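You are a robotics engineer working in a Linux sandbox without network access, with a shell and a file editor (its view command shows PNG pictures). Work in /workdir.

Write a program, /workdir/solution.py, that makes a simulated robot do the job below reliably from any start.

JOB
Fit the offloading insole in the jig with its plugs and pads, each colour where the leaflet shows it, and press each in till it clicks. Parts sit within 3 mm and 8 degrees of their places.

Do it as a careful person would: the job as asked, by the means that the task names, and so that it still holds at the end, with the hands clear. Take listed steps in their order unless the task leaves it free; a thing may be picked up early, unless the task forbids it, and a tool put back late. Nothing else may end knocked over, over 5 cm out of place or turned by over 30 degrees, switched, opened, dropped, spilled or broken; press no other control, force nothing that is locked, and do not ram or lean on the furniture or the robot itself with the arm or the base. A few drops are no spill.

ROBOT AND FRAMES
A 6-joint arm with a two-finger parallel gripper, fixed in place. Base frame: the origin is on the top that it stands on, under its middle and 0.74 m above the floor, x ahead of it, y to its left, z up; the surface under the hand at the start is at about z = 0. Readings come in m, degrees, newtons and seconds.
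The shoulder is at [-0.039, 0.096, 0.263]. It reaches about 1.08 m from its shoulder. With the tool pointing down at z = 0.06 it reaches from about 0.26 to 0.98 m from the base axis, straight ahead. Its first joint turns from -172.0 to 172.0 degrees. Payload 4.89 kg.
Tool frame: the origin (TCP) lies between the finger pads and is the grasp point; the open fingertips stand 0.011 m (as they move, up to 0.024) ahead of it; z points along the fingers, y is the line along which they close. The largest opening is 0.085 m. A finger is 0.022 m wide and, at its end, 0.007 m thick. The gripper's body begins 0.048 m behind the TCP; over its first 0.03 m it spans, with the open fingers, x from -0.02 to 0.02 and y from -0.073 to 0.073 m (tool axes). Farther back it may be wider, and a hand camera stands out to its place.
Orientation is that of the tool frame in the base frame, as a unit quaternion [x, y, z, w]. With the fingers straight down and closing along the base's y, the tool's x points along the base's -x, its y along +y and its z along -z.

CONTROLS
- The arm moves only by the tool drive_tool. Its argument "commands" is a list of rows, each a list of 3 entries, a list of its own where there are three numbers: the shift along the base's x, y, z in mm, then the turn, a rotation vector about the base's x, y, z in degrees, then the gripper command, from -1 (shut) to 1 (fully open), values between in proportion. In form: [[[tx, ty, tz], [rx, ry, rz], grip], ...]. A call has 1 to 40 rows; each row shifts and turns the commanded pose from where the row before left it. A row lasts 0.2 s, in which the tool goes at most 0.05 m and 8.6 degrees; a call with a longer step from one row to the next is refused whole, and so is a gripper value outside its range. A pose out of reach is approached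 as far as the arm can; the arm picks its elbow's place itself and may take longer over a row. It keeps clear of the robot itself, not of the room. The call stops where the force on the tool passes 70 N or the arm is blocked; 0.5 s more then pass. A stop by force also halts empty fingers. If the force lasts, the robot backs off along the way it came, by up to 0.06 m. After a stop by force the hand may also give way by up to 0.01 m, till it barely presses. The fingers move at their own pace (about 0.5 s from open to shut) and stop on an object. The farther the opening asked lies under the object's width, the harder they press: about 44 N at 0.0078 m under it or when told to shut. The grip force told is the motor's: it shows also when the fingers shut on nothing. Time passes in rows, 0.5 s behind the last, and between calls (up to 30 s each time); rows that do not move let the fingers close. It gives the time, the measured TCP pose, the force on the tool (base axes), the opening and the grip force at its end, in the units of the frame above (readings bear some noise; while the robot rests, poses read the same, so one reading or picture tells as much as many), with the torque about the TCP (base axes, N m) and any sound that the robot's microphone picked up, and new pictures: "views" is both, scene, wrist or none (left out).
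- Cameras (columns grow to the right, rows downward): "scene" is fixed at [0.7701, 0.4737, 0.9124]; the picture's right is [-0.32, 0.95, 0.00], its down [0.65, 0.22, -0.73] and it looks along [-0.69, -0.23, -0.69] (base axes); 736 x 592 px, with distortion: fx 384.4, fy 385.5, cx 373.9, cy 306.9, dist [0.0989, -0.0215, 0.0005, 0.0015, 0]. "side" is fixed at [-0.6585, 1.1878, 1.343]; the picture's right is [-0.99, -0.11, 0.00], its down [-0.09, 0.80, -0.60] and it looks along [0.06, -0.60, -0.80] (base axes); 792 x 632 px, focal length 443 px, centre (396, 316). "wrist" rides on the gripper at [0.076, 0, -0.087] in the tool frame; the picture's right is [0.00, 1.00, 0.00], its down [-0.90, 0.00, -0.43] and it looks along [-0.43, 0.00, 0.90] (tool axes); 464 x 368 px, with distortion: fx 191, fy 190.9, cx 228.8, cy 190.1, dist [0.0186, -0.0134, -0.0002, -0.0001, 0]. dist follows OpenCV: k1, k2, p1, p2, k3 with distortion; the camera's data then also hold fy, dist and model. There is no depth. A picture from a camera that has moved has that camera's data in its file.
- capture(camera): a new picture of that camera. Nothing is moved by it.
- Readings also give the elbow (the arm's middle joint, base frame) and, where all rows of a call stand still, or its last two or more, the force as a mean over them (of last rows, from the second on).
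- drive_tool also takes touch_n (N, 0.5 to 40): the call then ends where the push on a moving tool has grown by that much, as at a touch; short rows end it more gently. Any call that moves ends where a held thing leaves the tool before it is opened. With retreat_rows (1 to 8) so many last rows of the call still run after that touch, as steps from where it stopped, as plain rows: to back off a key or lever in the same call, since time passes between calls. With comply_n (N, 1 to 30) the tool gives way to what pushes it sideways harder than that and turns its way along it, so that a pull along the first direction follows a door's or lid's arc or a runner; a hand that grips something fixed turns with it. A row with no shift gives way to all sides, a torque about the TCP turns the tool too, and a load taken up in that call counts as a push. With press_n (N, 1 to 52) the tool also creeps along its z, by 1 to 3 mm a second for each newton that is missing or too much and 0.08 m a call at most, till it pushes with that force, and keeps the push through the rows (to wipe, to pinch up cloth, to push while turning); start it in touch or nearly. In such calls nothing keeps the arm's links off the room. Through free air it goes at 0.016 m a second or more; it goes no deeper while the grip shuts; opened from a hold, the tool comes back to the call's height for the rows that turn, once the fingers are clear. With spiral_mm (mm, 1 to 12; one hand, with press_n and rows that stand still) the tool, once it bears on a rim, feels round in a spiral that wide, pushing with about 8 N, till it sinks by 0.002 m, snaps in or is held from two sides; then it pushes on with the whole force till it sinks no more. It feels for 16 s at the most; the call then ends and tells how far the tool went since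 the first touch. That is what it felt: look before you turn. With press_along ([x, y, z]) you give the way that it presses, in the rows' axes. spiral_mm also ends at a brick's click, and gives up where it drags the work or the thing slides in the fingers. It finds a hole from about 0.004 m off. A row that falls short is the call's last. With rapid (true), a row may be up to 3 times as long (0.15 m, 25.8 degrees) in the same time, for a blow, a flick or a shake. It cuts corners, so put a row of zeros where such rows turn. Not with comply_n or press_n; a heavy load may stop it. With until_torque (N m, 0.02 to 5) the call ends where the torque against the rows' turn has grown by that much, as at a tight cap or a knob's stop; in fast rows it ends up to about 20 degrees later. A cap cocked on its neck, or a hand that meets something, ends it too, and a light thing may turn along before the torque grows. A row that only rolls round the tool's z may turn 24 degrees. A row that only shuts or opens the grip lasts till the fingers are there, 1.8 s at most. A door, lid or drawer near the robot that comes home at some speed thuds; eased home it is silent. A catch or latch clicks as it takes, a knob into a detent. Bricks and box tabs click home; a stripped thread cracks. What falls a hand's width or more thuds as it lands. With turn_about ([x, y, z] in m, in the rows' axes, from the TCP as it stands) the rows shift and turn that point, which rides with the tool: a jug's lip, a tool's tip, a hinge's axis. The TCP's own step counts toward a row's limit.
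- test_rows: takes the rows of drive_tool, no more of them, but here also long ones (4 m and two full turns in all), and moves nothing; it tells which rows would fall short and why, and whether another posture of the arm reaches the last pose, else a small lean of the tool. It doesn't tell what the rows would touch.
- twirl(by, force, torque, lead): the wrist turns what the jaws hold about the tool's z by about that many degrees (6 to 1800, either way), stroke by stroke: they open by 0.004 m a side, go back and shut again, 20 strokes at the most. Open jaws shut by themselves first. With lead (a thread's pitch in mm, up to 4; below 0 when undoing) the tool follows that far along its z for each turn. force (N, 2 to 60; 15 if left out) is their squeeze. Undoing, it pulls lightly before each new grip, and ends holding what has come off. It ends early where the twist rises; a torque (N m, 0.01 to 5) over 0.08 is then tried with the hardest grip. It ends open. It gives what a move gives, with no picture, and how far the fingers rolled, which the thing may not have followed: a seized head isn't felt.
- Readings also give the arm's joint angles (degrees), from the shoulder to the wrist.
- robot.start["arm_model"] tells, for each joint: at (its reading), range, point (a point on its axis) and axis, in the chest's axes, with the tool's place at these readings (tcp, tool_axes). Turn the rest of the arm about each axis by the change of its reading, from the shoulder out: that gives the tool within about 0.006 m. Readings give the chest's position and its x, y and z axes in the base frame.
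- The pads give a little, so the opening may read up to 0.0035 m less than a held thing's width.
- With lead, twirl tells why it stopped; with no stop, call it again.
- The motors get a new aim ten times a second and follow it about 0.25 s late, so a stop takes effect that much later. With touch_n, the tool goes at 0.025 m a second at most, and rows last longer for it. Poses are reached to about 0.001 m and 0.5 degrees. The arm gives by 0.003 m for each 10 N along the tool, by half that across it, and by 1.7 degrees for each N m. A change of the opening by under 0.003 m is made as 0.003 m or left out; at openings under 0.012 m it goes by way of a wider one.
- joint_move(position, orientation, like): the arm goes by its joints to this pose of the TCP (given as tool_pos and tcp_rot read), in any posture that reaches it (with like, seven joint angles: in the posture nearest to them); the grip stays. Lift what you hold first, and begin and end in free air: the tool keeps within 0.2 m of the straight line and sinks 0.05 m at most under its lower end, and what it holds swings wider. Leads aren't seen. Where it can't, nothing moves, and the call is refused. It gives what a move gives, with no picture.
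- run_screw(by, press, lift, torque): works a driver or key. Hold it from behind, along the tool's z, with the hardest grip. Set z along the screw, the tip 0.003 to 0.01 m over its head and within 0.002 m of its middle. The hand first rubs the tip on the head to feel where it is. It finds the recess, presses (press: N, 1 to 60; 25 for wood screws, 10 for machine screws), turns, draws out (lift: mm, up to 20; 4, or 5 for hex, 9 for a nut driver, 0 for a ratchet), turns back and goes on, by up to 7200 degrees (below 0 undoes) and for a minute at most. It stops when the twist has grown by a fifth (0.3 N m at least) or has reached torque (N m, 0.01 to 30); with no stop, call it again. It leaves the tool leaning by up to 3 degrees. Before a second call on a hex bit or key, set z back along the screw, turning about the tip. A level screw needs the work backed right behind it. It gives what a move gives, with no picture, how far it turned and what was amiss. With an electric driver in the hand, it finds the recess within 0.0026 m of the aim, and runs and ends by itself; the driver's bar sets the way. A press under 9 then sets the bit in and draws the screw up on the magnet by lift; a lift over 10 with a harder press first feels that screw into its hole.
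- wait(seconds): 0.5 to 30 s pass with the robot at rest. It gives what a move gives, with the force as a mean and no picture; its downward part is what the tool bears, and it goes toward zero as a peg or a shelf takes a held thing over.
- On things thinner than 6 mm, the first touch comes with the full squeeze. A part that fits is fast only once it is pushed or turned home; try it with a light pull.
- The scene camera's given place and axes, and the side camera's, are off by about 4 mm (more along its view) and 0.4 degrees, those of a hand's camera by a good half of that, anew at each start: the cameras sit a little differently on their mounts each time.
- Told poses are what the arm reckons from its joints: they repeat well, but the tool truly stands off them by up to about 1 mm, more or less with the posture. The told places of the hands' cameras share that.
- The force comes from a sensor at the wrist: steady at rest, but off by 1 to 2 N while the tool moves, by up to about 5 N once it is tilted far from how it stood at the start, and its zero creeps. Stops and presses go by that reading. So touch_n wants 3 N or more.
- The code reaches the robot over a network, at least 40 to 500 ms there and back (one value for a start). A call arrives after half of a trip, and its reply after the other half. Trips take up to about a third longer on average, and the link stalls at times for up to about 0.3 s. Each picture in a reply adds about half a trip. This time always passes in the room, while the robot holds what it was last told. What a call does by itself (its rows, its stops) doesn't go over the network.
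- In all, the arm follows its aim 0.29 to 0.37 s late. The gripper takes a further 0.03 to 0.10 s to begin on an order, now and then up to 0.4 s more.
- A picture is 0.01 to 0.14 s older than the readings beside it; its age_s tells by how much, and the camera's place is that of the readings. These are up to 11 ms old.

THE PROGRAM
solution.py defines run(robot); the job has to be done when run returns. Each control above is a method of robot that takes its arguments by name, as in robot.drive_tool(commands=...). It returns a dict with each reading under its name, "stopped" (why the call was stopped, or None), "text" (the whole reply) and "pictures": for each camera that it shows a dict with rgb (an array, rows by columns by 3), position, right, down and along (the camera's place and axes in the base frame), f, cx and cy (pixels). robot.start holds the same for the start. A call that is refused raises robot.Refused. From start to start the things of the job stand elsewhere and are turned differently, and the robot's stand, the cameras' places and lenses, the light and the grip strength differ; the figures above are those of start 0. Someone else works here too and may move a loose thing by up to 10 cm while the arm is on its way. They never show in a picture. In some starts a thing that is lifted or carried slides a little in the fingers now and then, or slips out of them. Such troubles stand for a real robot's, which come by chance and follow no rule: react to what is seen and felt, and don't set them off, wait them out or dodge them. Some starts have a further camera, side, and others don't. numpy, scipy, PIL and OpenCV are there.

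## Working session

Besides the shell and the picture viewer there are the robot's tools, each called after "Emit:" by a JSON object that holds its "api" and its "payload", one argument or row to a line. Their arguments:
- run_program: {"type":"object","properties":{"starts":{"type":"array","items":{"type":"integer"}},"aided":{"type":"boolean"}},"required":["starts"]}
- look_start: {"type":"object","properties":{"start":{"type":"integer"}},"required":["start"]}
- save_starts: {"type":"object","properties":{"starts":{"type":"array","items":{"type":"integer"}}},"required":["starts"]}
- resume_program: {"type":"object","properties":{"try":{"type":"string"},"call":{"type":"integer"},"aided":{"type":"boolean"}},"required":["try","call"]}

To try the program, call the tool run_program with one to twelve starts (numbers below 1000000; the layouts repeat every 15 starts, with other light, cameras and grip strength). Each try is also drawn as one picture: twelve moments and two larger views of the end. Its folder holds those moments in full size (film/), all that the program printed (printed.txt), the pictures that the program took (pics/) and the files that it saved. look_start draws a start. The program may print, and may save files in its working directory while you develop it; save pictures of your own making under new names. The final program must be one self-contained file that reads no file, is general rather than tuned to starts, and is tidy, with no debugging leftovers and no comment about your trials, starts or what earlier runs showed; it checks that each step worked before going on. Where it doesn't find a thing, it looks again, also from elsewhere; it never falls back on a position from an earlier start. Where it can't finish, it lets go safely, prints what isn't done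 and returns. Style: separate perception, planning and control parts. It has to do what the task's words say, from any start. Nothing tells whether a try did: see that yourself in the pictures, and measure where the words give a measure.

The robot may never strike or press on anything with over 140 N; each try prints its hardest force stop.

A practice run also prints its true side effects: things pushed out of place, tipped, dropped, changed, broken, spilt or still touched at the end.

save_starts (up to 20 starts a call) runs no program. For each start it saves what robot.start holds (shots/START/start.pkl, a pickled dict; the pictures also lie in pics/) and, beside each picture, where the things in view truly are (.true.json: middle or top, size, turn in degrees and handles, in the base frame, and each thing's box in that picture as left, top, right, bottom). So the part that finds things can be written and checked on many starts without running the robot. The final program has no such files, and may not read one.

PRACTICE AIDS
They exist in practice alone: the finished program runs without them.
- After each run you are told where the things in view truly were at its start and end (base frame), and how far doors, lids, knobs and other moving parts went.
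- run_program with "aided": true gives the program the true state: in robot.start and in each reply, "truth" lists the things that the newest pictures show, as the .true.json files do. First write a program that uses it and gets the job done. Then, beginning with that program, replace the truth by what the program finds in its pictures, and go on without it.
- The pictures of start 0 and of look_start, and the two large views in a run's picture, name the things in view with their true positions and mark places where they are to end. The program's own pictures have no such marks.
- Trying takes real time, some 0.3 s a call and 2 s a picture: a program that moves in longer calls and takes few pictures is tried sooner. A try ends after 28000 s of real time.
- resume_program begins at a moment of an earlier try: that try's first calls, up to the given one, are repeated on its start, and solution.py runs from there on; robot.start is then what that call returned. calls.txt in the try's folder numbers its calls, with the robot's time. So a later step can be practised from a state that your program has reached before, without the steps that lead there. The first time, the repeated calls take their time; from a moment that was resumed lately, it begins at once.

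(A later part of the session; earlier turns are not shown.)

```bash
cd /workdir && cat src/30_reach.py src/32_grasp.py
```

```text
# ======================================================================================
# Planning: reach, clearance and routes
# ======================================================================================

@dataclass(frozen=True)
class Stance:
    """The wrist's posture and the jaws' opening. The flipped wrist reaches nearer to the base."""
    flipped: bool
    opening: float = REST_OPENING


class Kinematics:
    """The arm with its elbow up; the link lengths come from the robot's own model."""

    def __init__(self, start):
        model = start["arm_model"]
        point, axis = np.array(model["point"]), np.array(model["axis"])
        tcp, tool_z = np.array(model["tcp"]), np.array(model["tool_axes"])[2]
        self.origin = point[0] + start["chest position"]
        self.limits = np.array(model["range"])[[0, 1, 3, 4, 5, 6]]
        self.limits[2, 0] += 6
        self.upper_arm = np.linalg.norm(np.cross(point[3] - point[1], axis[1]))
        self.forearm = np.linalg.norm(np.cross(point[4] - point[3], axis[1]))
        self.hand = (tcp - point[5]) @ tool_z
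        self.wrist = abs((point[5] - tcp) @ axis[5])
        self.offset = (point[5] - point[0]) @ axis[1]

    def solve(self, tool, flipped):
        """The six joint angles and the links' corners for a tool pose; None if out of reach."""
        z, sign = tool.R[:, 2], -1 if flipped else 1
        hub = tool.p - self.hand * z - self.origin
        radius = np.hypot(hub[0], hub[1])
        if radius < self.offset + 0.02:
            return None
        pan = np.arctan2(hub[1], hub[0]) - np.arcsin(self.offset / radius)
        out, side = np.array([np.cos(pan), np.sin(pan), 0]), np.array([-np.sin(pan), np.cos(pan), 0])
        back = sign * unit(out * z[2] - UP * (out @ z))
        knuckle = hub + self.wrist * back
        r, h = knuckle @ out, knuckle[2]
        cosine = (r * r + h * h - self.upper_arm ** 2 - self.forearm ** 2) / (2 * self.upper_arm * self.forearm)
        if abs(cosine) > 1 or abs(z @ side) > 0.93:
            return None
        bend = np.arccos(cosine)
        lift = np.arctan2(r, h) - np.arctan2(self.forearm * np.sin(bend), self.upper_arm + self.forearm * cosine)
        pitch = lift + bend - np.arctan2(back[2], -back @ out)
        roll = np.arctan2(-tool.R[:, 1] @ back, tool.R[:, 0] @ back)
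        angles = np.degrees([pan, lift, bend, pitch, sign * np.arccos(z @ side), roll])
        angles[3] = self.limits[3].mean() + wrap(angles[3] - self.limits[3].mean())
        elbow, shoulder = self.upper_arm * (np.sin(lift) * out + np.cos(lift) * UP), self.offset * side
        return angles, self.origin + np.array([shoulder, shoulder + elbow, elbow, knuckle - shoulder, knuckle, hub])


def box_distance(points, low, high):
    out = np.maximum(np.subtract(low, points), np.subtract(points, high))
    return np.linalg.norm(np.maximum(out, 0), axis=-1) + np.minimum(out.max(axis=-1), 0)


def segment_distance(points, a, b):
    a, b = np.asarray(a, float), np.asarray(b, float)
    t = np.clip((points - a) @ (b - a) / ((b - a) @ (b - a)), 0, 1)
    return np.linalg.norm(points - a - t[:, None] * (b - a), axis=-1)


def chain(a, b, count, radius):
    """Balls (x, y, z, radius) along a link."""
    return np.c_[np.linspace(a, b, count), np.full(count, radius)]


@functools.lru_cache(maxsize=64)
def hand_balls(opening):
    """Balls that cover the hand's body, its camera and the fingers' links (tool frame)."""
    body = [(0, 0, -0.21, 0.045), (0, 0, -0.17, 0.043), (0, 0, -0.135, 0.041), (0, 0, -0.105, 0.04),
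            (0, 0, -0.07, 0.026), (0.082, 0, -0.1, 0.027), (0.055, 0, -0.125, 0.025)]
    links = [(0.042 + 0.06 * opening, -0.065, 0.026), (0.026 + 0.3 * opening, -0.035, 0.02)]
    return np.array(body + [(0, side * y, z, radius) for y, z, radius in links for side in (-1, 1)])


def finger_corners(opening):
    tip = fingertip_reach(opening)
    return np.array([(x * FINGER_WIDTH / 2, side * (opening / 2 + y), tip - z) for x in (-1, 1) for side in (-1, 1)
                     for y, z in ((0, 0), (FINGER_THICKNESS, 0), (0.014, 0.012), (0.018, 0.03))])


class Room:
    """What the arm has to keep clear of, and routes that do."""

    MARGIN = 0.012
    TRAVEL_HEIGHT = 0.075

    def __init__(self, kinematics):
        self.kinematics = kinematics
        self.insole = None
        self.leaflet = None
        self.leaflet_play = 0.0
        self.heaps = np.zeros((0, 4))
        self.parts = np.zeros((0, 4))
        self.random = np.random.default_rng(1)

    def wall_distance(self, points):
        """Distances from the tall things: the robot's stand with its mast, and the leaflet."""
        distance = np.minimum.reduce([
            box_distance(points, [-0.125, -0.217, 0.068], [0.152, 0.127, 0.1]),
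            box_distance(points, [-0.11, -0.2, 0], [0.13, 0.11, 0.1]),
            segment_distance(points, [-0.085, -0.17, 0.1], [-0.085, -0.17, 1.1]) - 0.03])
        if self.leaflet is None:
            return distance
        local, half = self.leaflet.inv()(points), LEAFLET_WIDTH / 2 + 2 * self.leaflet_play
        stand = box_distance(local, [-half, 0, 0], [half, LEAFLET_DEPTH, LEAFLET_HEIGHT])
        return np.minimum(distance, np.maximum(stand, local @ SHEET.R[:, 2]) - self.leaflet_play)

    def ground_distance(self, points):
        """Distances from the low things: boards, jig, cloth and loose parts."""
        distance = points[:, 2] - BOARD_TOP
        if self.insole is not None:
            jig = box_distance(self.insole.inv()(points), [*JIG[0], -INSOLE_TOP], [*JIG[2], 0.008])
            distance = np.minimum(distance, jig)
        posts = np.vstack([self.heaps, self.parts])
        if len(posts):
            aside = np.linalg.norm(points[:, None, :2] - posts[:, :2], axis=-1) - posts[:, 2]
            above = points[:, 2:] - posts[:, 3]
            distance = np.minimum(distance, np.hypot(np.maximum(aside, 0), np.maximum(above, 0)).min(axis=1))
        return distance

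    def clearance(self, tool, stance, working=False):
        """The least gap of the arm at a pose; fingers at work are let down among the low things."""
        solution = self.kinematics.solve(tool, stance.flipped)
        if solution is None:
            return -1.0
        angles, corner = solution
        limits, origin = self.kinematics.limits, self.kinematics.origin
        balls = hand_balls(stance.opening)
        hand = np.c_[tool(balls[:, :3]), balls[:, 3]]
        wrist = np.vstack([chain(corner[3], corner[4], 4, 0.055), chain(corner[4], corner[5], 3, 0.055), hand])
        body = np.vstack([chain(corner[0], corner[1], 8, 0.06), chain(corner[2], corner[3], 9, 0.045), wrist])
        whole = np.vstack([body, np.pad(tool(finger_corners(stance.opening)), ((0, 0), (0, 1)))])
        low, column = body if working else whole, (origin - 0.16 * UP, origin + 0.02 * UP)
        return min(
            2 * MM * (np.minimum(angles - limits[:, 0], limits[:, 1] - angles).min() - 3),
            (self.wall_distance(whole[:, :3]) - whole[:, 3]).min(),
            (self.ground_distance(low[:, :3]) - low[:, 3]).min(),
            (segment_distance(wrist[:, :3], *column) - 0.065 - wrist[:, 3]).min(),
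            (segment_distance(hand[:, :3], *column) - 0.085 - hand[:, 3]).min(),
            (segment_distance(wrist[:, :3], origin, corner[0]) - 0.065 - wrist[:, 3]).min(),
            (segment_distance(wrist[:, :3], corner[0], corner[1]) - 0.05 - wrist[:, 3]).min(),
            (segment_distance(hand[2:, :3], corner[2], corner[3]) - 0.045 - hand[2:, 3]).min())

    def postures_at(self, point):
        """The wrist postures in which the hand, pointing down and with some room to turn, gets there."""
        return [flipped for flipped in (False, True) if sum(
            self.clearance(Pose(hand_down(yaw), [*point[:2], z]), Stance(flipped), working=True) > self.MARGIN
            for yaw in range(0, 360, 30) for z in (0.045, 0.08)) >= 6]

    def in_line_of_sight(self, eye, point):
        gaps = self.wall_distance(np.linspace(eye, point, 16))
        return gaps[:-2].min() > min(0.006, gaps[-1])

    def coordinates(self, tool, flipped):
        """Position, heading (counted on through full turns, as the last joint winds) and lean."""
        lean = shortest_turn(-UP, tool.R[:, 2])
        heading = Pose(lean.T @ tool.R @ FINGERS_DOWN).yaw
        solution = self.kinematics.solve(tool, flipped)
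        if solution is not None:
            wound = solution[0][0] - solution[0][5] + 180 * flipped
            heading = wound + wrap(heading - wound)
        return np.r_[tool.p, heading, rotvec(lean)[:2]]

    def routes(self, start, goal, stance):
        """Lists of tool poses, a row apart, that lead clear of everything to the goal; plain ones first."""
        a, b = self.coordinates(start, stance.flipped), self.coordinates(goal, stance.flipped)
        ends = [(pose.p, max(self.clearance(pose, stance), -0.02) - 2 * MM) for pose in (start, goal)]

        def clear(coordinates):
            pose = pose_at(coordinates)
            need = min(self.MARGIN, *(gap + 0.15 * np.linalg.norm(pose.p - end) for end, gap in ends))
            return self.clearance(pose, stance) > need

        plain = self.detours(a, b, start.R[:, 2], goal.R[:, 2])
        for corners in itertools.chain(plain, (self.explore(a, b, clear) for _ in range(3))):
            if corners is None:
                return
            path = [point for first, second in zip(corners, corners[1:]) for point in leg(first, second)]
            if all(map(clear, path[::3])) and all(map(clear, path)):
                yield [pose_at(point) for point in path]

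    def explore(self, a, b, clear):
        """Corners from a to b, found by growing a random tree from each end till they meet; or None."""
        trees = [[[a]], [[b]]]

        def grow(tree, aim):
            branch = min(tree, key=lambda corners: np.linalg.norm((corners[-1] - aim) / ROW))
            reached = list(itertools.takewhile(clear, leg(branch[-1], aim)))
            if reached:
                tree.append(branch + reached[-1:])
            return branch + reached[-1:]

        for attempt in range(400):
            one, other = trees[attempt % 2], trees[1 - attempt % 2]
            aim = one[self.random.integers(len(one))][-1] + self.random.normal(size=6) * [0.08, 0.08, 0.06, 30, 10, 10]
            aim[2], aim[4:] = np.clip(aim[2], self.TRAVEL_HEIGHT, 0.4), np.clip(aim[4:], -40, 40)
            out = grow(one, aim)
            back = grow(other, out[-1])
            if np.allclose(out[-1], back[-1]):
                return straightened((out + back[-2::-1])[::-1 if attempt % 2 else 1], clear)
        return None

    def detours(self, a, b, a_axis, b_axis):
        """Corner lists from a to b: straight, then raised, drawn back, or swung round the base."""
        if np.linalg.norm(a[:3] - b[:3]) < 0.14 or min(a[2], b[2]) > self.TRAVEL_HEIGHT:
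            yield [a, b]
        centre = self.kinematics.origin[:2]
        for height, back, radius in itertools.product((self.TRAVEL_HEIGHT, 0.13, 0.2, 0.36), (0, 0.09),
                                                      (None, 0.33, 0.45)):
            first, last = a - np.r_[back * a_axis, 0, 0, 0], b - np.r_[back * b_axis, 0, 0, 0]
            up, down = first.copy(), last.copy()
            up[2], down[2] = max(first[2], height), max(last[2], height)
            between = np.linspace(up, down, 5 if radius else 0)
            if radius:
                bearings = np.linspace(*(np.arctan2(*(end[:2] - centre)[::-1]) for end in (up, down)), 5)
                between[:, :2] = centre + radius * np.c_[np.cos(bearings), np.sin(bearings)]
            yield [a, first, up, *between, down, last, b]

    def flip_places(self, tool):
        """Poses with room all round for turning the wrist over, the handiest first."""
        places = []
        for bearing, radius in itertools.product(range(-110, 120, 10), (0.34, 0.4)):
            point = self.kinematics.origin * [1, 1, 0] + turn("z", bearing) @ [radius, 0, 0.18]
            place = Pose(hand_down(bearing + 70), point)
            if self.insole.inv()(point)[1] < 0.1 and all(
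                    self.clearance(place, Stance(flipped)) > self.MARGIN for flipped in (False, True)):
                room = min(self.wall_distance(point[None] + 0.05 * UP)[0], 0.3)
                places.append((0.15 * np.linalg.norm(point - tool.p) - room, place))
        return [place for _, place in sorted(places, key=lambda entry: entry[0])]


ROW = np.array([0.04, 0.04, 0.04, 7.5, 7.5, 7.5])


def pose_at(coordinates):
    return Pose(from_rotvec([*coordinates[4:], 0]) @ hand_down(coordinates[3]), coordinates[:3])


def leg(a, b):
    """Coordinates a row apart from a to b."""
    d = (b - a) / ROW
    rows = max(np.linalg.norm(d[:3]), abs(d[3]) + np.hypot(d[4], d[5]))
    return np.linspace(a, b, int(np.ceil(rows - 1e-3)) + 1)[1:]


def straightened(corners, clear):
    """The corners without those that a clear straight leg cuts off."""
    kept = [0]
    while kept[-1] < len(corners) - 1:
        onward = range(len(corners) - 1, kept[-1] + 1, -1)
        kept.append(next((k for k in onward if all(map(clear, leg(corners[kept[-1]], corners[k])))), kept[-1] + 1))
    return [corners[k] for k in kept]


def viewpoints(point, distance, slant, mount, heading, firm_heading=False, taken=()):
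    """Tool poses that show a point above the fingers in the picture, with their costs.

    The line of sight should be slant degrees off the vertical and unlike those already taken.
    """
    options = []
    for swing, tilt, side in itertools.product(range(-150, 181, 30), range(-30, 46, 15), (-32, 0, 32)):
        R = hand_down(heading + swing) @ turn("y", -tilt)
        sight = R @ mount.R @ unit([np.tan(np.radians(side)), -0.4, 1])
        cost = abs(angle_between(sight, -UP) - slant) / 6 + abs(tilt) / 25
        cost += abs(swing) / 15 + abs(side) / 16 if firm_heading else abs(swing) / 70
        cost += sum(max(0.0, 45 - angle_between(sight, other)) / 6 for other in taken)
        for stretch in (1, 1.2, 1.5, 2, 2.8):
            tool = Pose(R, point - sight * distance * stretch - R @ mount.p)
            options.append((cost + 9 * np.log(stretch), tool))
    return options


# ======================================================================================
# Planning: grasps
# ======================================================================================

APPROACH = 0.03
HOVER = 0.016
FITTING_BITE = 0.5 * MM


@dataclass
class Grip:
    """Two opposite places on a part, with points that each jaw should cover.

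    A firm grip has a jaw flat on a side; skew is how far the two places are from facing each other.
    """
    across: np.ndarray
    entry: np.ndarray
    middle: np.ndarray
    width: float
    contacts: np.ndarray
    firm: bool = True
    skew: float = 0.0

    def tool(self, roll=0, offset=0.0, bite=0.0):
        """The tool in the part's frame, rolled about the jaws' line, its tips a bite past the middle."""
        z = turn(self.across, roll) @ self.entry
        x = np.cross(self.across, z)
        return Pose(np.c_[x, self.across, z], self.middle - offset * x + (bite - fingertip_reach(self.width)) * z)

    def covered(self, tool):
        """The share of its points that the worse placed jaw has on its pad."""
        x, _, z = tool.inv()(self.contacts).transpose(2, 0, 1)
        return np.mean((np.abs(x) < FINGER_WIDTH / 2 - MM) & (z < fingertip_reach(self.width)), axis=1).min()


@functools.lru_cache(maxsize=None)
def wall_grips(shape):
    sides = np.roll(shape.outline, -1, axis=0) - shape.outline
    normals = np.round(np.degrees(np.arctan2(-sides[:, 0], sides[:, 1])), 2)
    wall = np.outer(np.linspace(shape.LEAD_IN, shape.WALL_TOP, 10), UP)
    grips = []
    for bearing in np.unique(np.r_[normals, normals + 180, np.arange(0, 360, 15)] % 360):
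        along, across, _ = turn("z", bearing - 90).T
        t, s = shape.outline @ along[:2], shape.outline @ across[:2]
        faces = [t[s > s.max() - 0.05 * MM], t[s < s.min() + 0.05 * MM]]
        low, high = max(face.min() for face in faces), min(face.max() for face in faces)
        firm = low < high + 0.5 * MM and max(map(len, faces)) > 1
        skew = np.degrees(np.arctan2(max(0.0, low - high), np.ptp(s)))
        if skew < 12:
            slack = max(0.0, 5 * MM - abs(high - low) / 2) if firm else 0.0
            at = (low + high) / 2 + np.clip(shape.centroid @ along - (low + high) / 2, -slack, slack)
            contacts = np.array([np.clip(at, face.min(), face.max()) * along + end * across + wall
                                 for face, end in zip(faces, (s.max(), s.min()))])
            grips.append(Grip(across, -UP, contacts.mean(axis=(0, 1)), np.ptp(s), contacts, firm, skew))
    return grips


def face_grips(shape):
    """Grips by the top and the underside, for a part that lies on its side."""
    a = np.radians(np.arange(0, 360, 36))
    patch = (5.5 * MM if shape.flat_top else 2 * MM) * np.c_[np.cos(a), np.sin(a)]
    contacts = np.array([at_height(patch, 0), at_height(patch, shape.height)])
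    return [Grip(side * UP, shape.long_axis, shape.height / 2 * UP, shape.height, contacts) for side in (-1, 1)]


def least_width(shape):
    return min(grip.width for grip in wall_grips(shape))


@functools.lru_cache(maxsize=None)
def finger_skin(width, gap):
    """Points (tool frame) round the space that the fingers' ends sweep as they close a gap on a part."""
    half, points = FINGER_WIDTH / 2, []
    for back in np.arange(0, 16, 3) * MM:
        outer = gap + np.interp(back, [0, 0.012], [FINGER_THICKNESS, 0.014])
        points += [(x, side * (width / 2 + y), fingertip_reach(width) - back)
                   for x in np.linspace(-half, half, 5) for y in np.linspace(0, outer, 4) for side in (-1, 1)
                   if back == 0 or y == outer or abs(x) == half]
    return np.array(points)


def free_gap(terrain, tool, width, bites=(0.0,)):
    """For each further advance of the tool, the widest room beside the part that the fingers have."""
    gaps = np.zeros(len(bites))
    for gap in (2.5 * MM, 5 * MM):
        points = tool(finger_skin(width, gap)) + np.multiply.outer(bites, tool.R[:, 2])[:, None]
        gaps[(points[..., 2] - terrain.under(points)).min(axis=1) > 1 * MM] = gap
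    return gaps


def backed_off(tool, distance=APPROACH):
    return tool.shifted(-distance * tool.R[:, 2])


@dataclass
class Plan:
    """Where to take a part and where to bring it; hold is the part's pose in the tool's frame."""
    pick: Pose
    drop: Pose
    hold: Pose
    width: float
    stance: Stance


def workable(room, tool, stance):
    return all(room.clearance(pose, stance, working=True) > 3 * MM for pose in (tool, backed_off(tool)))


def routable(room, plan, tool_now, flipped_now):
    """Whether clear routes lead to a plan's pick and on to its drop."""
    start = [tool_now] if plan.stance.flipped == flipped_now else room.flip_places(tool_now)[:1]
    stops = [*start, backed_off(plan.pick), plan.drop.shifted(APPROACH * UP)]
    return all(next(room.routes(a, b, plan.stance), None) is not None for a, b in zip(stops, stops[1:]))


def misgivings(pick, width, failed):
    """The cost of a pick for being like those of plans that failed, in its grip or in its very pose."""
    alike = [plan.pick for plan in failed if abs(plan.width - width) < 1.5 * MM]
    return sum(3 + 6 * (np.linalg.norm(pick.step_from(other) / [1, 1, 1, 2, 2, 2]) < 12) for other in alike)


def plan_fitting(part, socket, room, tool_now, flipped_now, failed):
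    """A straight grip from above on an upright part that also reaches its socket, or None."""
    mouth, narrowest = socket.mouth(room.insole), least_width(part.shape)
    options = []
    for grip, flipped in itertools.product(wall_grips(part.shape), (False, True)):
        grasp = grip.tool(bite=FITTING_BITE)
        pick = part.pose @ grasp
        gap, doubt = free_gap(part.terrain, pick, grip.width)[0], misgivings(pick, grip.width, failed)
        stance = Stance(flipped, grip.width + 2 * gap)
        if grip.firm and grip.width < 1.12 * narrowest and gap and doubt < 18 and workable(room, pick, stance):
            for equivalent in part.shape.equivalents():
                drop = mouth @ equivalent @ grasp
                now, at_pick, at_drop = (room.coordinates(tool, flipped)[3] for tool in (tool_now, pick, drop))
                behind_camera = np.linalg.norm((drop([0.08, 0, 0]) - room.insole.p)[:2])
                cost = (abs(at_pick - now) / 200 + abs(at_drop - at_pick) / 100 + behind_camera / 0.08
                        + (grip.width - narrowest - gap) / MM + doubt + 8 * (flipped != flipped_now))
                options.append((cost, Plan(pick, drop, (equivalent @ grasp).inv() @ equivalent, grip.width, stance)))
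    options.sort(key=lambda option: option[0])
    return next((plan for _, plan in options
                 if workable(room, plan.drop, plan.stance) and routable(room, plan, tool_now, flipped_now)), None)


def best_release(shape, hold, width):
    """The tool's tilt that leaves a held part most nearly upright: cost, tilt and the tool's height."""
    tilts = np.arange(-60, 26, 5)
    ups = -np.c_[np.sin(np.radians(tilts)), np.zeros(len(tilts)), np.cos(np.radians(tilts))]
    lean = np.degrees(np.arccos(np.clip(ups @ hold.R[:, 2], -1, 1)))
    heights = hold(shape.points) @ ups.T
    lowest = np.minimum(heights.min(axis=0), (finger_corners(width) @ ups.T).min(axis=0) - MM)
    fall = heights.min(axis=0) - lowest
    on_long_side = np.ptp(heights, axis=0) < 1.3 * least_width(shape)
    outcome = np.minimum.reduce([np.where(lean < 32, lean / 10, 99),
                                 np.where(on_long_side, 12 + np.abs(lean - 85) / 5, 99), 24 + (180 - lean) / 8])
    costs = outcome + fall / (1.5 * MM) + 99 * (fall > 5 * MM) + np.abs(tilts) / 40
    k = np.argmin(costs)
    return costs[k], tilts[k], -lowest[k]


def awkward_grasps(part):
    """Grasps on a part however it lies, each with its cost and the best way to put the part down.

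    The hand may come in aslant to the grip, away from an obstacle; the jaws then turn the part straight.
    """
    bites = np.arange(4, -4.1, -1) * MM
    grips = wall_grips(part.shape) + face_grips(part.shape)
    for grip, roll, slant in itertools.product(grips, range(-180, 180, 10), (0, -12, 12, -22, 22)):
        R = turn(grip.tool(roll).R[:, 0], slant)
        lying = part.pose @ Pose(R, grip.middle - R @ grip.middle)
        axes = (lying @ grip.tool(roll)).R
        dip, cant, lean = (angle_between(axis, UP) - rest for axis, rest in zip(axes.T, (90, 90, 180)))
        if abs(lean) > 62 or abs(cant) > 38 or dip > 35:
            continue
        for offset in np.array([-8.5, -6, -3, 0, 3, 6, 8.5]) * MM:
            gaps = np.minimum(free_gap(part.terrain, lying @ grip.tool(roll, offset), grip.width, bites),
                              (MAX_OPENING - grip.width) / 2)
            for k in np.flatnonzero(gaps > abs(slant) / 12 * 2 * MM)[:3:2]:
                grasp = grip.tool(roll, offset, bites[k])
                covered = grip.covered(part.pose.inv() @ lying @ grasp)
                if covered >= 0.2:
                    cost, tilt, height = best_release(part.shape, grasp.inv(), grip.width)
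                    cost += (8 * max(0, 0.7 - covered) + 0.6 * max(0, 2 - bites[k] / MM) + (5 - gaps[k] / MM) / 2
                             + abs(lean) / 40 + abs(cant) / 15 + abs(slant) / 8 + (offset / 0.007) ** 2
                             + (not grip.firm) + grip.skew / 5)
                    if cost < 90:
                        yield cost, lying @ grasp, grasp.inv(), grip.width, gaps[k], tilt, height


def plan_release(room, spots, hold, shape, tilt, height, tool_now, stance):
    """The tool pose that puts a held part down on the first of the spots that it can reach."""
    heading = room.coordinates(tool_now, stance.flipped)[3]
    for spot, swing in itertools.product(spots, sorted(range(-150, 181, 30), key=abs)):
        R = hand_down(heading + swing) @ turn("y", -tilt)
        drop = Pose(R, spot - R @ hold(shape.centre) * [1, 1, 0] + height * UP)
        if room.clearance(drop, stance, working=True) > 6 * MM and workable(room, drop, stance):
            return drop
    return None


def plan_moving(part, room, spots, tool_now, flipped_now, failed):
    """A plan that brings a part to a free spot, as nearly upright as one grip can; or None."""
    options = [(cost + misgivings(pick, width, failed) + 2.5 * (flipped != flipped_now),
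                Stance(flipped, width + 2 * gap), pick, hold, width, tilt, height)
               for cost, pick, hold, width, gap, tilt, height in awkward_grasps(part) for flipped in (False, True)]
    for _, stance, pick, hold, width, tilt, height in sorted(options, key=lambda option: option[0]):
        if workable(room, pick, stance):
            drop = plan_release(room, spots[stance.flipped], hold, part.shape, tilt, height, pick, stance)
            plan = Plan(pick, drop, hold, width, stance)
            if drop is not None and routable(room, plan, tool_now, flipped_now):
                return plan
    return None
```

```bash
cd /workdir && cat src/40_arm.py src/42_job.py
```

```text
# ======================================================================================
# Control: the arm
# ======================================================================================

class Setback(Exception):
    """A move didn't work out; the step can be tried afresh."""


class InsoleMoved(Setback):
    """The insole has to be found again."""


class Unfinished(Exception):
    """A step can't be done."""


def lift(height):
    """A step straight up."""
    return np.r_[0, 0, height / MM, 0, 0, 0]


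def circling(radius):
    """Steps out to a level circle (mm), round it with a slight twisting, and back to its middle."""
    a = np.radians(np.arange(0, 406, 45))
    points = radius * np.c_[np.cos(a), np.sin(a), np.zeros((len(a), 3)), 0.6 * np.sin(2 * a)]
    return list(np.diff(np.pad(points, ((1, 1), (0, 0))), axis=0))


class Arm:
    """The robot's moves and senses in terms of poses.

    Rows are steps of the commanded pose, which the tool trails a little, so both are kept.
    """

    TRAIL = np.array([0.55, 0.55, 0.55, 0.3, 0.3, 0.3])

    def __init__(self, robot):
        self.robot = robot
        self.room = Room(Kinematics(robot.start))
        self.asked = MAX_OPENING
        self.clicks = 0
        self.camera_offset = Pose()
        self.mounts = []
        self.read(robot.start)
        self.hand_view(robot.start["pictures"]["wrist"])
        self.commanded = self.tool

    def read(self, reading):
        self.reading = reading
        self.tool = Pose(Rotation.from_quat(reading["tcp_rot"]).as_matrix(), reading["tool_pos"])
        self.opening = reading["gripper_width"]
        self.flipped = reading["joint angles"][5] < 0
        self.halted = reading["stopped"] or next(
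            (line for line in reading["text"].splitlines() if line.startswith("out of reach")), None)
        self.clicks += any(line.startswith("heard") and ("snap" in line or "click" in line)
                           for line in reading["text"].splitlines())

    @property
    def mount(self):
        """The hand camera's told pose in the tool's frame, averaged over the readings' noise."""
        return self.mounts[0].nudged(np.mean([mount.step_from(self.mounts[0]) for mount in self.mounts], axis=0))

    def hand_view(self, picture):
        view = View(picture)
        self.mounts.append(self.tool.inv() @ view.told)
        self.tool = view.tool = view.told @ self.mount.inv()
        view.camera, view.opening = view.told @ self.camera_offset, self.opening
        return view

    def look(self):
        return self.hand_view(self.robot.capture(camera="wrist")["pictures"]["wrist"])

    def rows(self, steps):
        grip = float(np.clip(2 * self.asked / MAX_OPENING - 1, -1, 1))
        return [[list(map(float, step[:3])), list(map(float, step[3:])), grip] for step in steps]

    def drive(self, steps, **options):
        """Runs steps (mm and degrees) as rows; tells whether they ran to their end."""
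        for first in range(0, len(steps), 40):
            try:
                self.read(self.robot.drive_tool(commands=self.rows(steps[first:first + 40]), **options))
            except self.robot.Refused as refusal:
                self.halted = str(refusal)
            if self.halted:
                self.commanded = self.tool
                return False
        self.commanded = functools.reduce(Pose.nudged, steps, self.commanded)
        if np.linalg.norm(self.reading["force"]) < 3.5:
            self.commanded = self.tool.nudged(np.clip(self.commanded.step_from(self.tool), -self.TRAIL, self.TRAIL))
        return True

    def steps_to(self, goal, length, start=None):
        step = goal.step_from(start or self.commanded)
        count = int(max(np.linalg.norm(step[:3]) * MM / length, np.linalg.norm(step[3:]) / 7.5)) + 1
        return [step / count] * count

    def line(self, goal, length=0.02):
        return self.drive(self.steps_to(goal, length))

    def line_up(self, goal):
        """Goes to a goal close by and corrects what the tool is then off sideways."""
        self.line(goal, 6 * MM)
        for _ in range(2):
            error = goal.step_from(self.tool) * [1, 1, 0, 0, 0, 0]
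            if np.abs(error).max() > 0.55:
                self.drive([0.8 * error * (np.abs(error) > 0.55)])

    def rise(self, height, length=0.02):
        return self.line(self.commanded.shifted(height * UP), length)

    @property
    def upward_force(self):
        return self.reading["force"][2]

    def feel(self, goal, slow=6 * MM, force=4):
        """Goes straight to a goal, the last stretch slowly; tells how far short a touch stopped it."""
        way = unit(goal.p - self.commanded.p)
        near = goal.shifted(-way * min(slow, np.linalg.norm(goal.p - self.commanded.p) / 2))
        if self.drive(self.steps_to(near, 4 * MM) + self.steps_to(goal, 1 * MM, near), touch_n=force):
            return 0.0
        return max(0.0, (goal.p - self.tool.p) @ way)

    def grip(self, opening):
        self.asked = opening
        self.drive([lift(0)])

    def holds(self, width):
        return -4 * MM < self.opening - width < 3 * MM and self.reading["finger_force"] > 4

    def steps_along(self, path):
        return [b.step_from(a) for a, b in zip([self.commanded] + path, path)]

    def accepts(self, path):
        """Whether the robot itself, which is stricter about its own body, can follow a path."""
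        steps = self.steps_along(path[::-(len(path) // 40 + 1)][::-1]) or [lift(0)]
        try:
            return "every row is in reach" in self.robot.test_rows(commands=self.rows(steps))["text"]
        except self.robot.Refused:
            return False

    def go(self, goal, opening=None):
        """Goes by a clear route, with the jaws as they are or set to an opening on the way."""
        self.asked = self.asked if opening is None else opening
        routes = self.room.routes(self.commanded, goal, Stance(self.flipped, max(self.asked, self.opening)))
        path = next(filter(self.accepts, routes), None)
        if path is None:
            raise Setback("there is no clear route")
        if not self.drive(self.steps_along(path) or [lift(0)]):
            raise Setback(f"the arm didn't get there ({self.halted})")

    def set_posture(self, flipped):
        """Turns the wrist over, with an empty hand and in free air, if it isn't that way yet."""
        if flipped == self.flipped:
            return
        for place in self.room.flip_places(self.tool)[:9:2]:
            angles = self.room.kinematics.solve(place, flipped)[0]
            self.go(place, REST_OPENING)
            try:
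                self.read(self.robot.joint_move(position=place.p.tolist(), like=np.insert(angles, 2, 0).tolist(),
                                                orientation=Rotation.from_matrix(place.R).as_quat().tolist()))
            except self.robot.Refused:
                continue
            self.commanded = self.tool
            if flipped == self.flipped:
                return
        raise Setback("the wrist didn't turn over")

    def view(self, point, distance, slant=0, heading=None, taken=()):
        """Brings the hand camera to the best free viewpoint of a point and takes a picture."""
        mount, failures = self.mount @ self.camera_offset, 0
        now = self.room.coordinates(self.tool, self.flipped)[3]
        options = viewpoints(point, distance, slant, mount, now if heading is None else heading,
                             heading is not None, taken)
        options = [(cost + 12 * (flipped != self.flipped), flipped, tool)
                   for cost, tool in options for flipped in (False, True)]
        for _, flipped, tool in sorted(options, key=lambda option: option[0]):
            if (self.room.clearance(tool, Stance(flipped)) > Room.MARGIN
                    and self.room.in_line_of_sight(tool(mount.p), point)):
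                try:
                    self.set_posture(flipped)
                    self.go(tool, REST_OPENING)
                    return self.look()
                except Setback:
                    failures += 1
                    if failures > 5:
                        break
        raise Setback("there is no free viewpoint")


# ======================================================================================
# Control: finding the kit and its parts
# ======================================================================================

class Scout:
    """Moves the hand camera about and keeps track of where everything is."""

    def __init__(self, arm):
        self.arm, self.room = arm, arm.room
        self.palette = None
        self.sightings = []
        self.false_leads = []
        self.spots = []
        self.filled = []

    def rough_insoles(self):
        """Likely poses of the insole: from the first pictures, then from a sweep of the hand camera."""
        for name, picture in sorted(self.arm.robot.start["pictures"].items()):
            view = View(picture)
            if name == "wrist":
                view.tool, view.opening = self.arm.tool, self.arm.opening
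            yield search_insole(view)
        for bearing in (0, 45, 90, -45, -90):
            self.room.insole = self.room.leaflet = None
            self.arm.rise(0.36 - self.arm.tool.p[2])
            self.arm.go(Pose(hand_down(bearing), turn("z", bearing) @ [0.5, 0, 0.36]), REST_OPENING)
            yield search_insole(self.arm.look())

    def find_insole(self):
        for score, insole in self.rough_insoles():
            if score > 0.4:
                self.room.insole, self.room.leaflet_play = insole, 0.03
                self.room.leaflet = insole @ Pose(p=[0.01, 0.21, -INSOLE_TOP])
                if self.measure_insole():
                    return
        raise Unfinished("the insole was not found")

    def measure_insole(self):
        """Views the insole from all sides, which also calibrates the camera's mount and colours."""
        score, insole = search_insole(self.arm.view(self.room.insole.p, 0.24), self.room.insole.p[:2], 0.3, 3 * MM)
        if score < 0.4:
            return False
        self.room.insole = insole
        views, fits = [], []
        for swing in (90, 0, -90, 180, 45, -135):
            view = self.arm.view(insole.p, 0.16, 5, insole.yaw + swing)
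            fit, share = fit_insole(view, insole, [6, 6, 6, 1, 1, 3], hidden=view.hand_mask(), reaches=(10, 6, 4, 2, 1.5))
            if share > 0.7:
                views.append(view)
                fits.append(fit)
            if len(views) == 4:
                break
        if len(views) < 3:
            return False
        self.arm.camera_offset, self.room.insole = calibrate(views, fits, fits[0].pose)
        for view in views:
            view.camera = view.told @ self.arm.camera_offset
        self.palette = Palette(insole_colour(views, self.room.insole))
        self.spots += [spot for view in views for spot in free_spots(view, self.palette, self.room.insole)]
        return True

    def read_leaflet(self):
        """The sockets with their colours, in the order of the leaflet's steps."""
        for (distance, slant), aside in itertools.product(((0.17, 35), (0.14, 50), (0.24, 40)), (0, -0.04, 0.04)):
            guess = self.room.leaflet
            try:
                view = self.arm.view(guess(on_plan([0, 0]) + [aside, 0, 0]), distance, slant, guess.yaw + 90)
            except Setback:
                continue
            leaflet = locate_leaflet(view, self.palette, guess)
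            if leaflet is not None:
                self.room.leaflet, self.room.leaflet_play = leaflet, 3 * MM
                colours = read_colours(view, self.palette, leaflet)
                if colours is not None:
                    return sorted(colours.items(), key=lambda step: STEP_ORDER.index(step[1]))
        raise Unfinished("the leaflet could not be read")

    def note(self, view):
        """Replaces what was known of the area in view by what this picture shows."""
        insole = self.room.insole
        seated = [socket.mouth(insole)(socket.shape.points - POCKET_DEPTH * UP) for socket in self.filled]
        hidden = view.hand_mask() | view.fill([leaflet_solid(self.room.leaflet)] + seated, 1)
        fresh = sight_parts(view, self.palette, hidden)
        for sighting in fresh:
            x, y, _ = insole.inv()(sighting.position)
            by_the_stops = -0.02 < cv2.pointPolygonTest(np.float32(INSOLE_EDGE), (x, y), True) < 0.004
            sighting.doubt += 2 * (by_the_stops and sighting.colour in ("yellow", "orange"))
            sighting.doubt += 10 * (max(0, abs(x) - 0.55) + max(0, abs(y - 0.03) - 0.2))
        fresh = [sighting for sighting in fresh if sighting.doubt < 3]

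        def outdated(old):
            around = old.position + 0.025 * np.array([[1, 1, 0], [1, -1, 0], [-1, 1, 0], [-1, -1, 0]])
            return (well_seen(view, around) & (view.look_up(around, hidden)[0] == 0)).all() or any(
                new.colour == old.colour and np.linalg.norm(new.position - old.position) < 0.02 for new in fresh)
        self.keep([old for old in self.sightings if not outdated(old)] + fresh)
        return fresh

    def keep(self, sightings):
        self.sightings = sightings
        self.room.parts = np.array([[*s.position[:2], SHAPE_OF[s.colour].radius + 4 * MM, 0.032]
                                    for s in sightings if s.doubt < 1.5]).reshape(-1, 4)

    def expect(self, colour, position):
        self.keep(self.sightings + [Sighting(colour, position)])

    def survey(self, places, distance, swing=0):
        for x, y in places:
            try:
                view = self.arm.view(self.room.insole([x, y, 0]), distance, 5, self.room.insole.yaw + swing)
            except Setback:
                continue
            self.note(view)
            self.spots += free_spots(view, self.palette, self.room.insole)
            self.room.heaps = np.vstack([self.room.heaps, find_heaps(view, self.palette, self.room.insole)])

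    def survey_boards(self):
        self.survey([(0.24, 0.04), (0.42, 0.04), (-0.24, 0.04), (-0.42, 0.04)], 0.29)

    def leads(self, colour, near):
        """The sightings of a colour that are still worth a closer look, the likeliest first."""
        def doubt(sighting):
            return sighting.doubt + sum(name == colour and np.linalg.norm(place - sighting.position) < 0.015
                                        for name, place in self.false_leads)
        leads = [sighting for sighting in self.sightings if sighting.colour == colour and doubt(sighting) < 3]
        return sorted(leads, key=lambda s: max(doubt(s), 0.5) + min(np.linalg.norm(s.position - near), 0.5) * 3)

    def search(self, colour, near):
        """The best lead for a colour; looks further and further afield until there is one."""
        x, y, _ = self.room.insole.inv()(near)
        sweeps = [([(x, min(y, 0.12))], 0.29, 180)]
        sweeps += [([(along, 0.03)], 0.29, 180) for along in sorted((-0.45, -0.23, 0, 0.23, 0.45), key=lambda a: abs(a - x))]
        sweeps += [([(along, across)], 0.22, swing) for across, swing in ((0.17, 90), (-0.15, -90))
                   for along in (-0.55, -0.33, -0.11, 0.11, 0.33, 0.55)]
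        for sweep in sweeps:
            leads = self.leads(colour, near)
            if leads and leads[0].doubt < 1.5:
                break
            self.survey(*sweep)
        leads = self.leads(colour, near)
        if not leads:
            raise Unfinished(f"no {colour} part was found")
        return leads[0]

    def measure(self, lead):
        """Returns the part that lies at a lead; a lead that can't be confirmed is doubted from then on."""
        try:
            return self.inspect(lead)
        except Setback:
            self.false_leads.append((lead.colour, lead.position))
            raise

    def inspect(self, lead):
        """Looks at a lead from several sides and fits the part's shape to what is seen."""
        colour, shape = lead.colour, SHAPE_OF[lead.colour]
        view = self.arm.view(lead.position, 0.18)
        self.keep([sighting for sighting in self.sightings if sighting is not lead])
        fresh = [sighting for sighting in self.note(view) if sighting.colour == colour]
        target = min(fresh, key=lambda s: np.linalg.norm(s.position - lead.position) + 0.02 * s.doubt, default=None)
        if target is None or np.linalg.norm(target.position - lead.position) > 0.05:
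            raise Setback(f"the {colour} part isn't where it was")
        lead.position = target.position

        outlines = [Outline(target.blob, view.hand_mask())]
        close_up = 0.045 + 2.2 * shape.radius
        whole = max(0.12, 0.1 + shape.radius)
        for distance, slant in ((whole, 33), (whole, 33), (close_up, 33) if shape.flat_top else (whole, 40)):
            self.add_outline(outlines, distance, slant)
        pose, misfit = fit_part(shape, outlines)
        if misfit > 1.8 or not -4 * MM < pose(shape.points)[:, 2].min() < INSOLE_TOP + 8 * MM:
            raise Setback(f"what was seen doesn't match the {colour} part")

        known = True
        if shape.flat_top:
            evidence = right_way_up(shape, pose, outlines[-1])
            while abs(evidence) < 1 and len(outlines) < 8:
                self.add_outline(outlines, close_up, 33)
                evidence += right_way_up(shape, pose, outlines[-1])
            pose, known = (pose if evidence > -0.1 else shape.overturned(pose)), evidence != 0
        self.keep([sighting for sighting in self.sightings if sighting is not target])
        terrain = Terrain(target, self.sightings, self.palette, self.room.insole, pose.p)
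        return Part(colour, shape, pose, terrain, known)

    def add_outline(self, outlines, distance, slant):
        blobs = [outline.blob for outline in outlines]
        middle = triangulate(blobs)
        view = self.arm.view(middle, distance, slant, taken=[middle - blob.view.camera.p for blob in blobs[-2:]])
        pixel, scale = view.project(middle), view.focal[0] / np.linalg.norm(middle - view.camera.p)
        shape = SHAPE_OF[blobs[0].colour]
        near = [blob for blob in find_blobs(view, self.palette, blobs[0].colour, view.hand_mask(),
                                            0.15 * shape.area * scale ** 2)
                if np.linalg.norm(blob.pixel - pixel) < (0.017 + shape.radius) * scale]
        if not near:
            raise Setback(f"the {blobs[0].colour} part is out of sight")
        outlines.append(Outline(min(near, key=lambda blob: np.linalg.norm(blob.pixel - pixel)), view.hand_mask()))

    def spots_for(self, places, socket):
        """For each wrist posture, the free spots from which the socket can be reached, the handiest first.

        The places are those where the part has lain, the present one last; spots there are avoided.
        """
        goal = socket.mouth(self.room.insole).p
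        at_goal = set(self.room.postures_at(goal))
        spots = [(spot, at_goal & set(self.room.postures_at(spot)))
                 for spot in np.unique(np.round(self.spots, 4), axis=0).reshape(-1, 3)
                 if all(np.linalg.norm(spot[:2] - post[:2]) > post[2] + 0.06 for post in self.room.parts)]
        spots.sort(key=lambda entry: (np.sum(np.linalg.norm(entry[0] - places, axis=1) < 0.04),
                                      np.linalg.norm(entry[0] - goal) + np.linalg.norm(entry[0] - places[-1])))
        return {flipped: [spot for spot, postures in sorted(spots, key=lambda entry: flipped not in entry[1]) if postures]
                for flipped in (False, True)}

    def relocate_insole(self):
        """Finds the insole afresh near its last place."""
        view = self.arm.view(self.room.insole.p, 0.26)
        score, guess = search_insole(view, self.room.insole.p[:2], 0.3, 3 * MM)
        fit, share = fit_insole(view, guess, [6, 6, 1.5, 1, 0.5, 3], self.empty, view.hand_mask(), (8, 5, 3, 1.5))
        if score > 0.3 and share > 0.6:
            self.room.insole = fit.pose

    def lacking(self, steps):
        """The sockets that don't show their colour in either of two views of the insole."""
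        insole, lacking = self.room.insole, dict(steps)
        for swing in (90, -90):
            view = self.arm.view(insole.p, 0.22, 5, insole.yaw + swing)
            for socket, colour in list(lacking.items()):
                top = socket.mouth(insole)(at_height(0.6 * socket.shape.outline, 2 * MM))
                if np.mean(view.look_up(top, self.palette.label(view))[0] == self.palette.index(colour)) >= 0.5:
                    del lacking[socket]
            if not lacking:
                break
        return set(lacking)

    def start_afresh(self, filled):
        """Forgets all doubts, so that the parts which are still wanted are sought anew."""
        self.filled, self.false_leads = list(filled), []
        self.survey([(0, 0.03)], 0.29)
        self.survey_boards()

    @property
    def empty(self):
        return [socket for socket in SOCKETS if socket not in self.filled]
```

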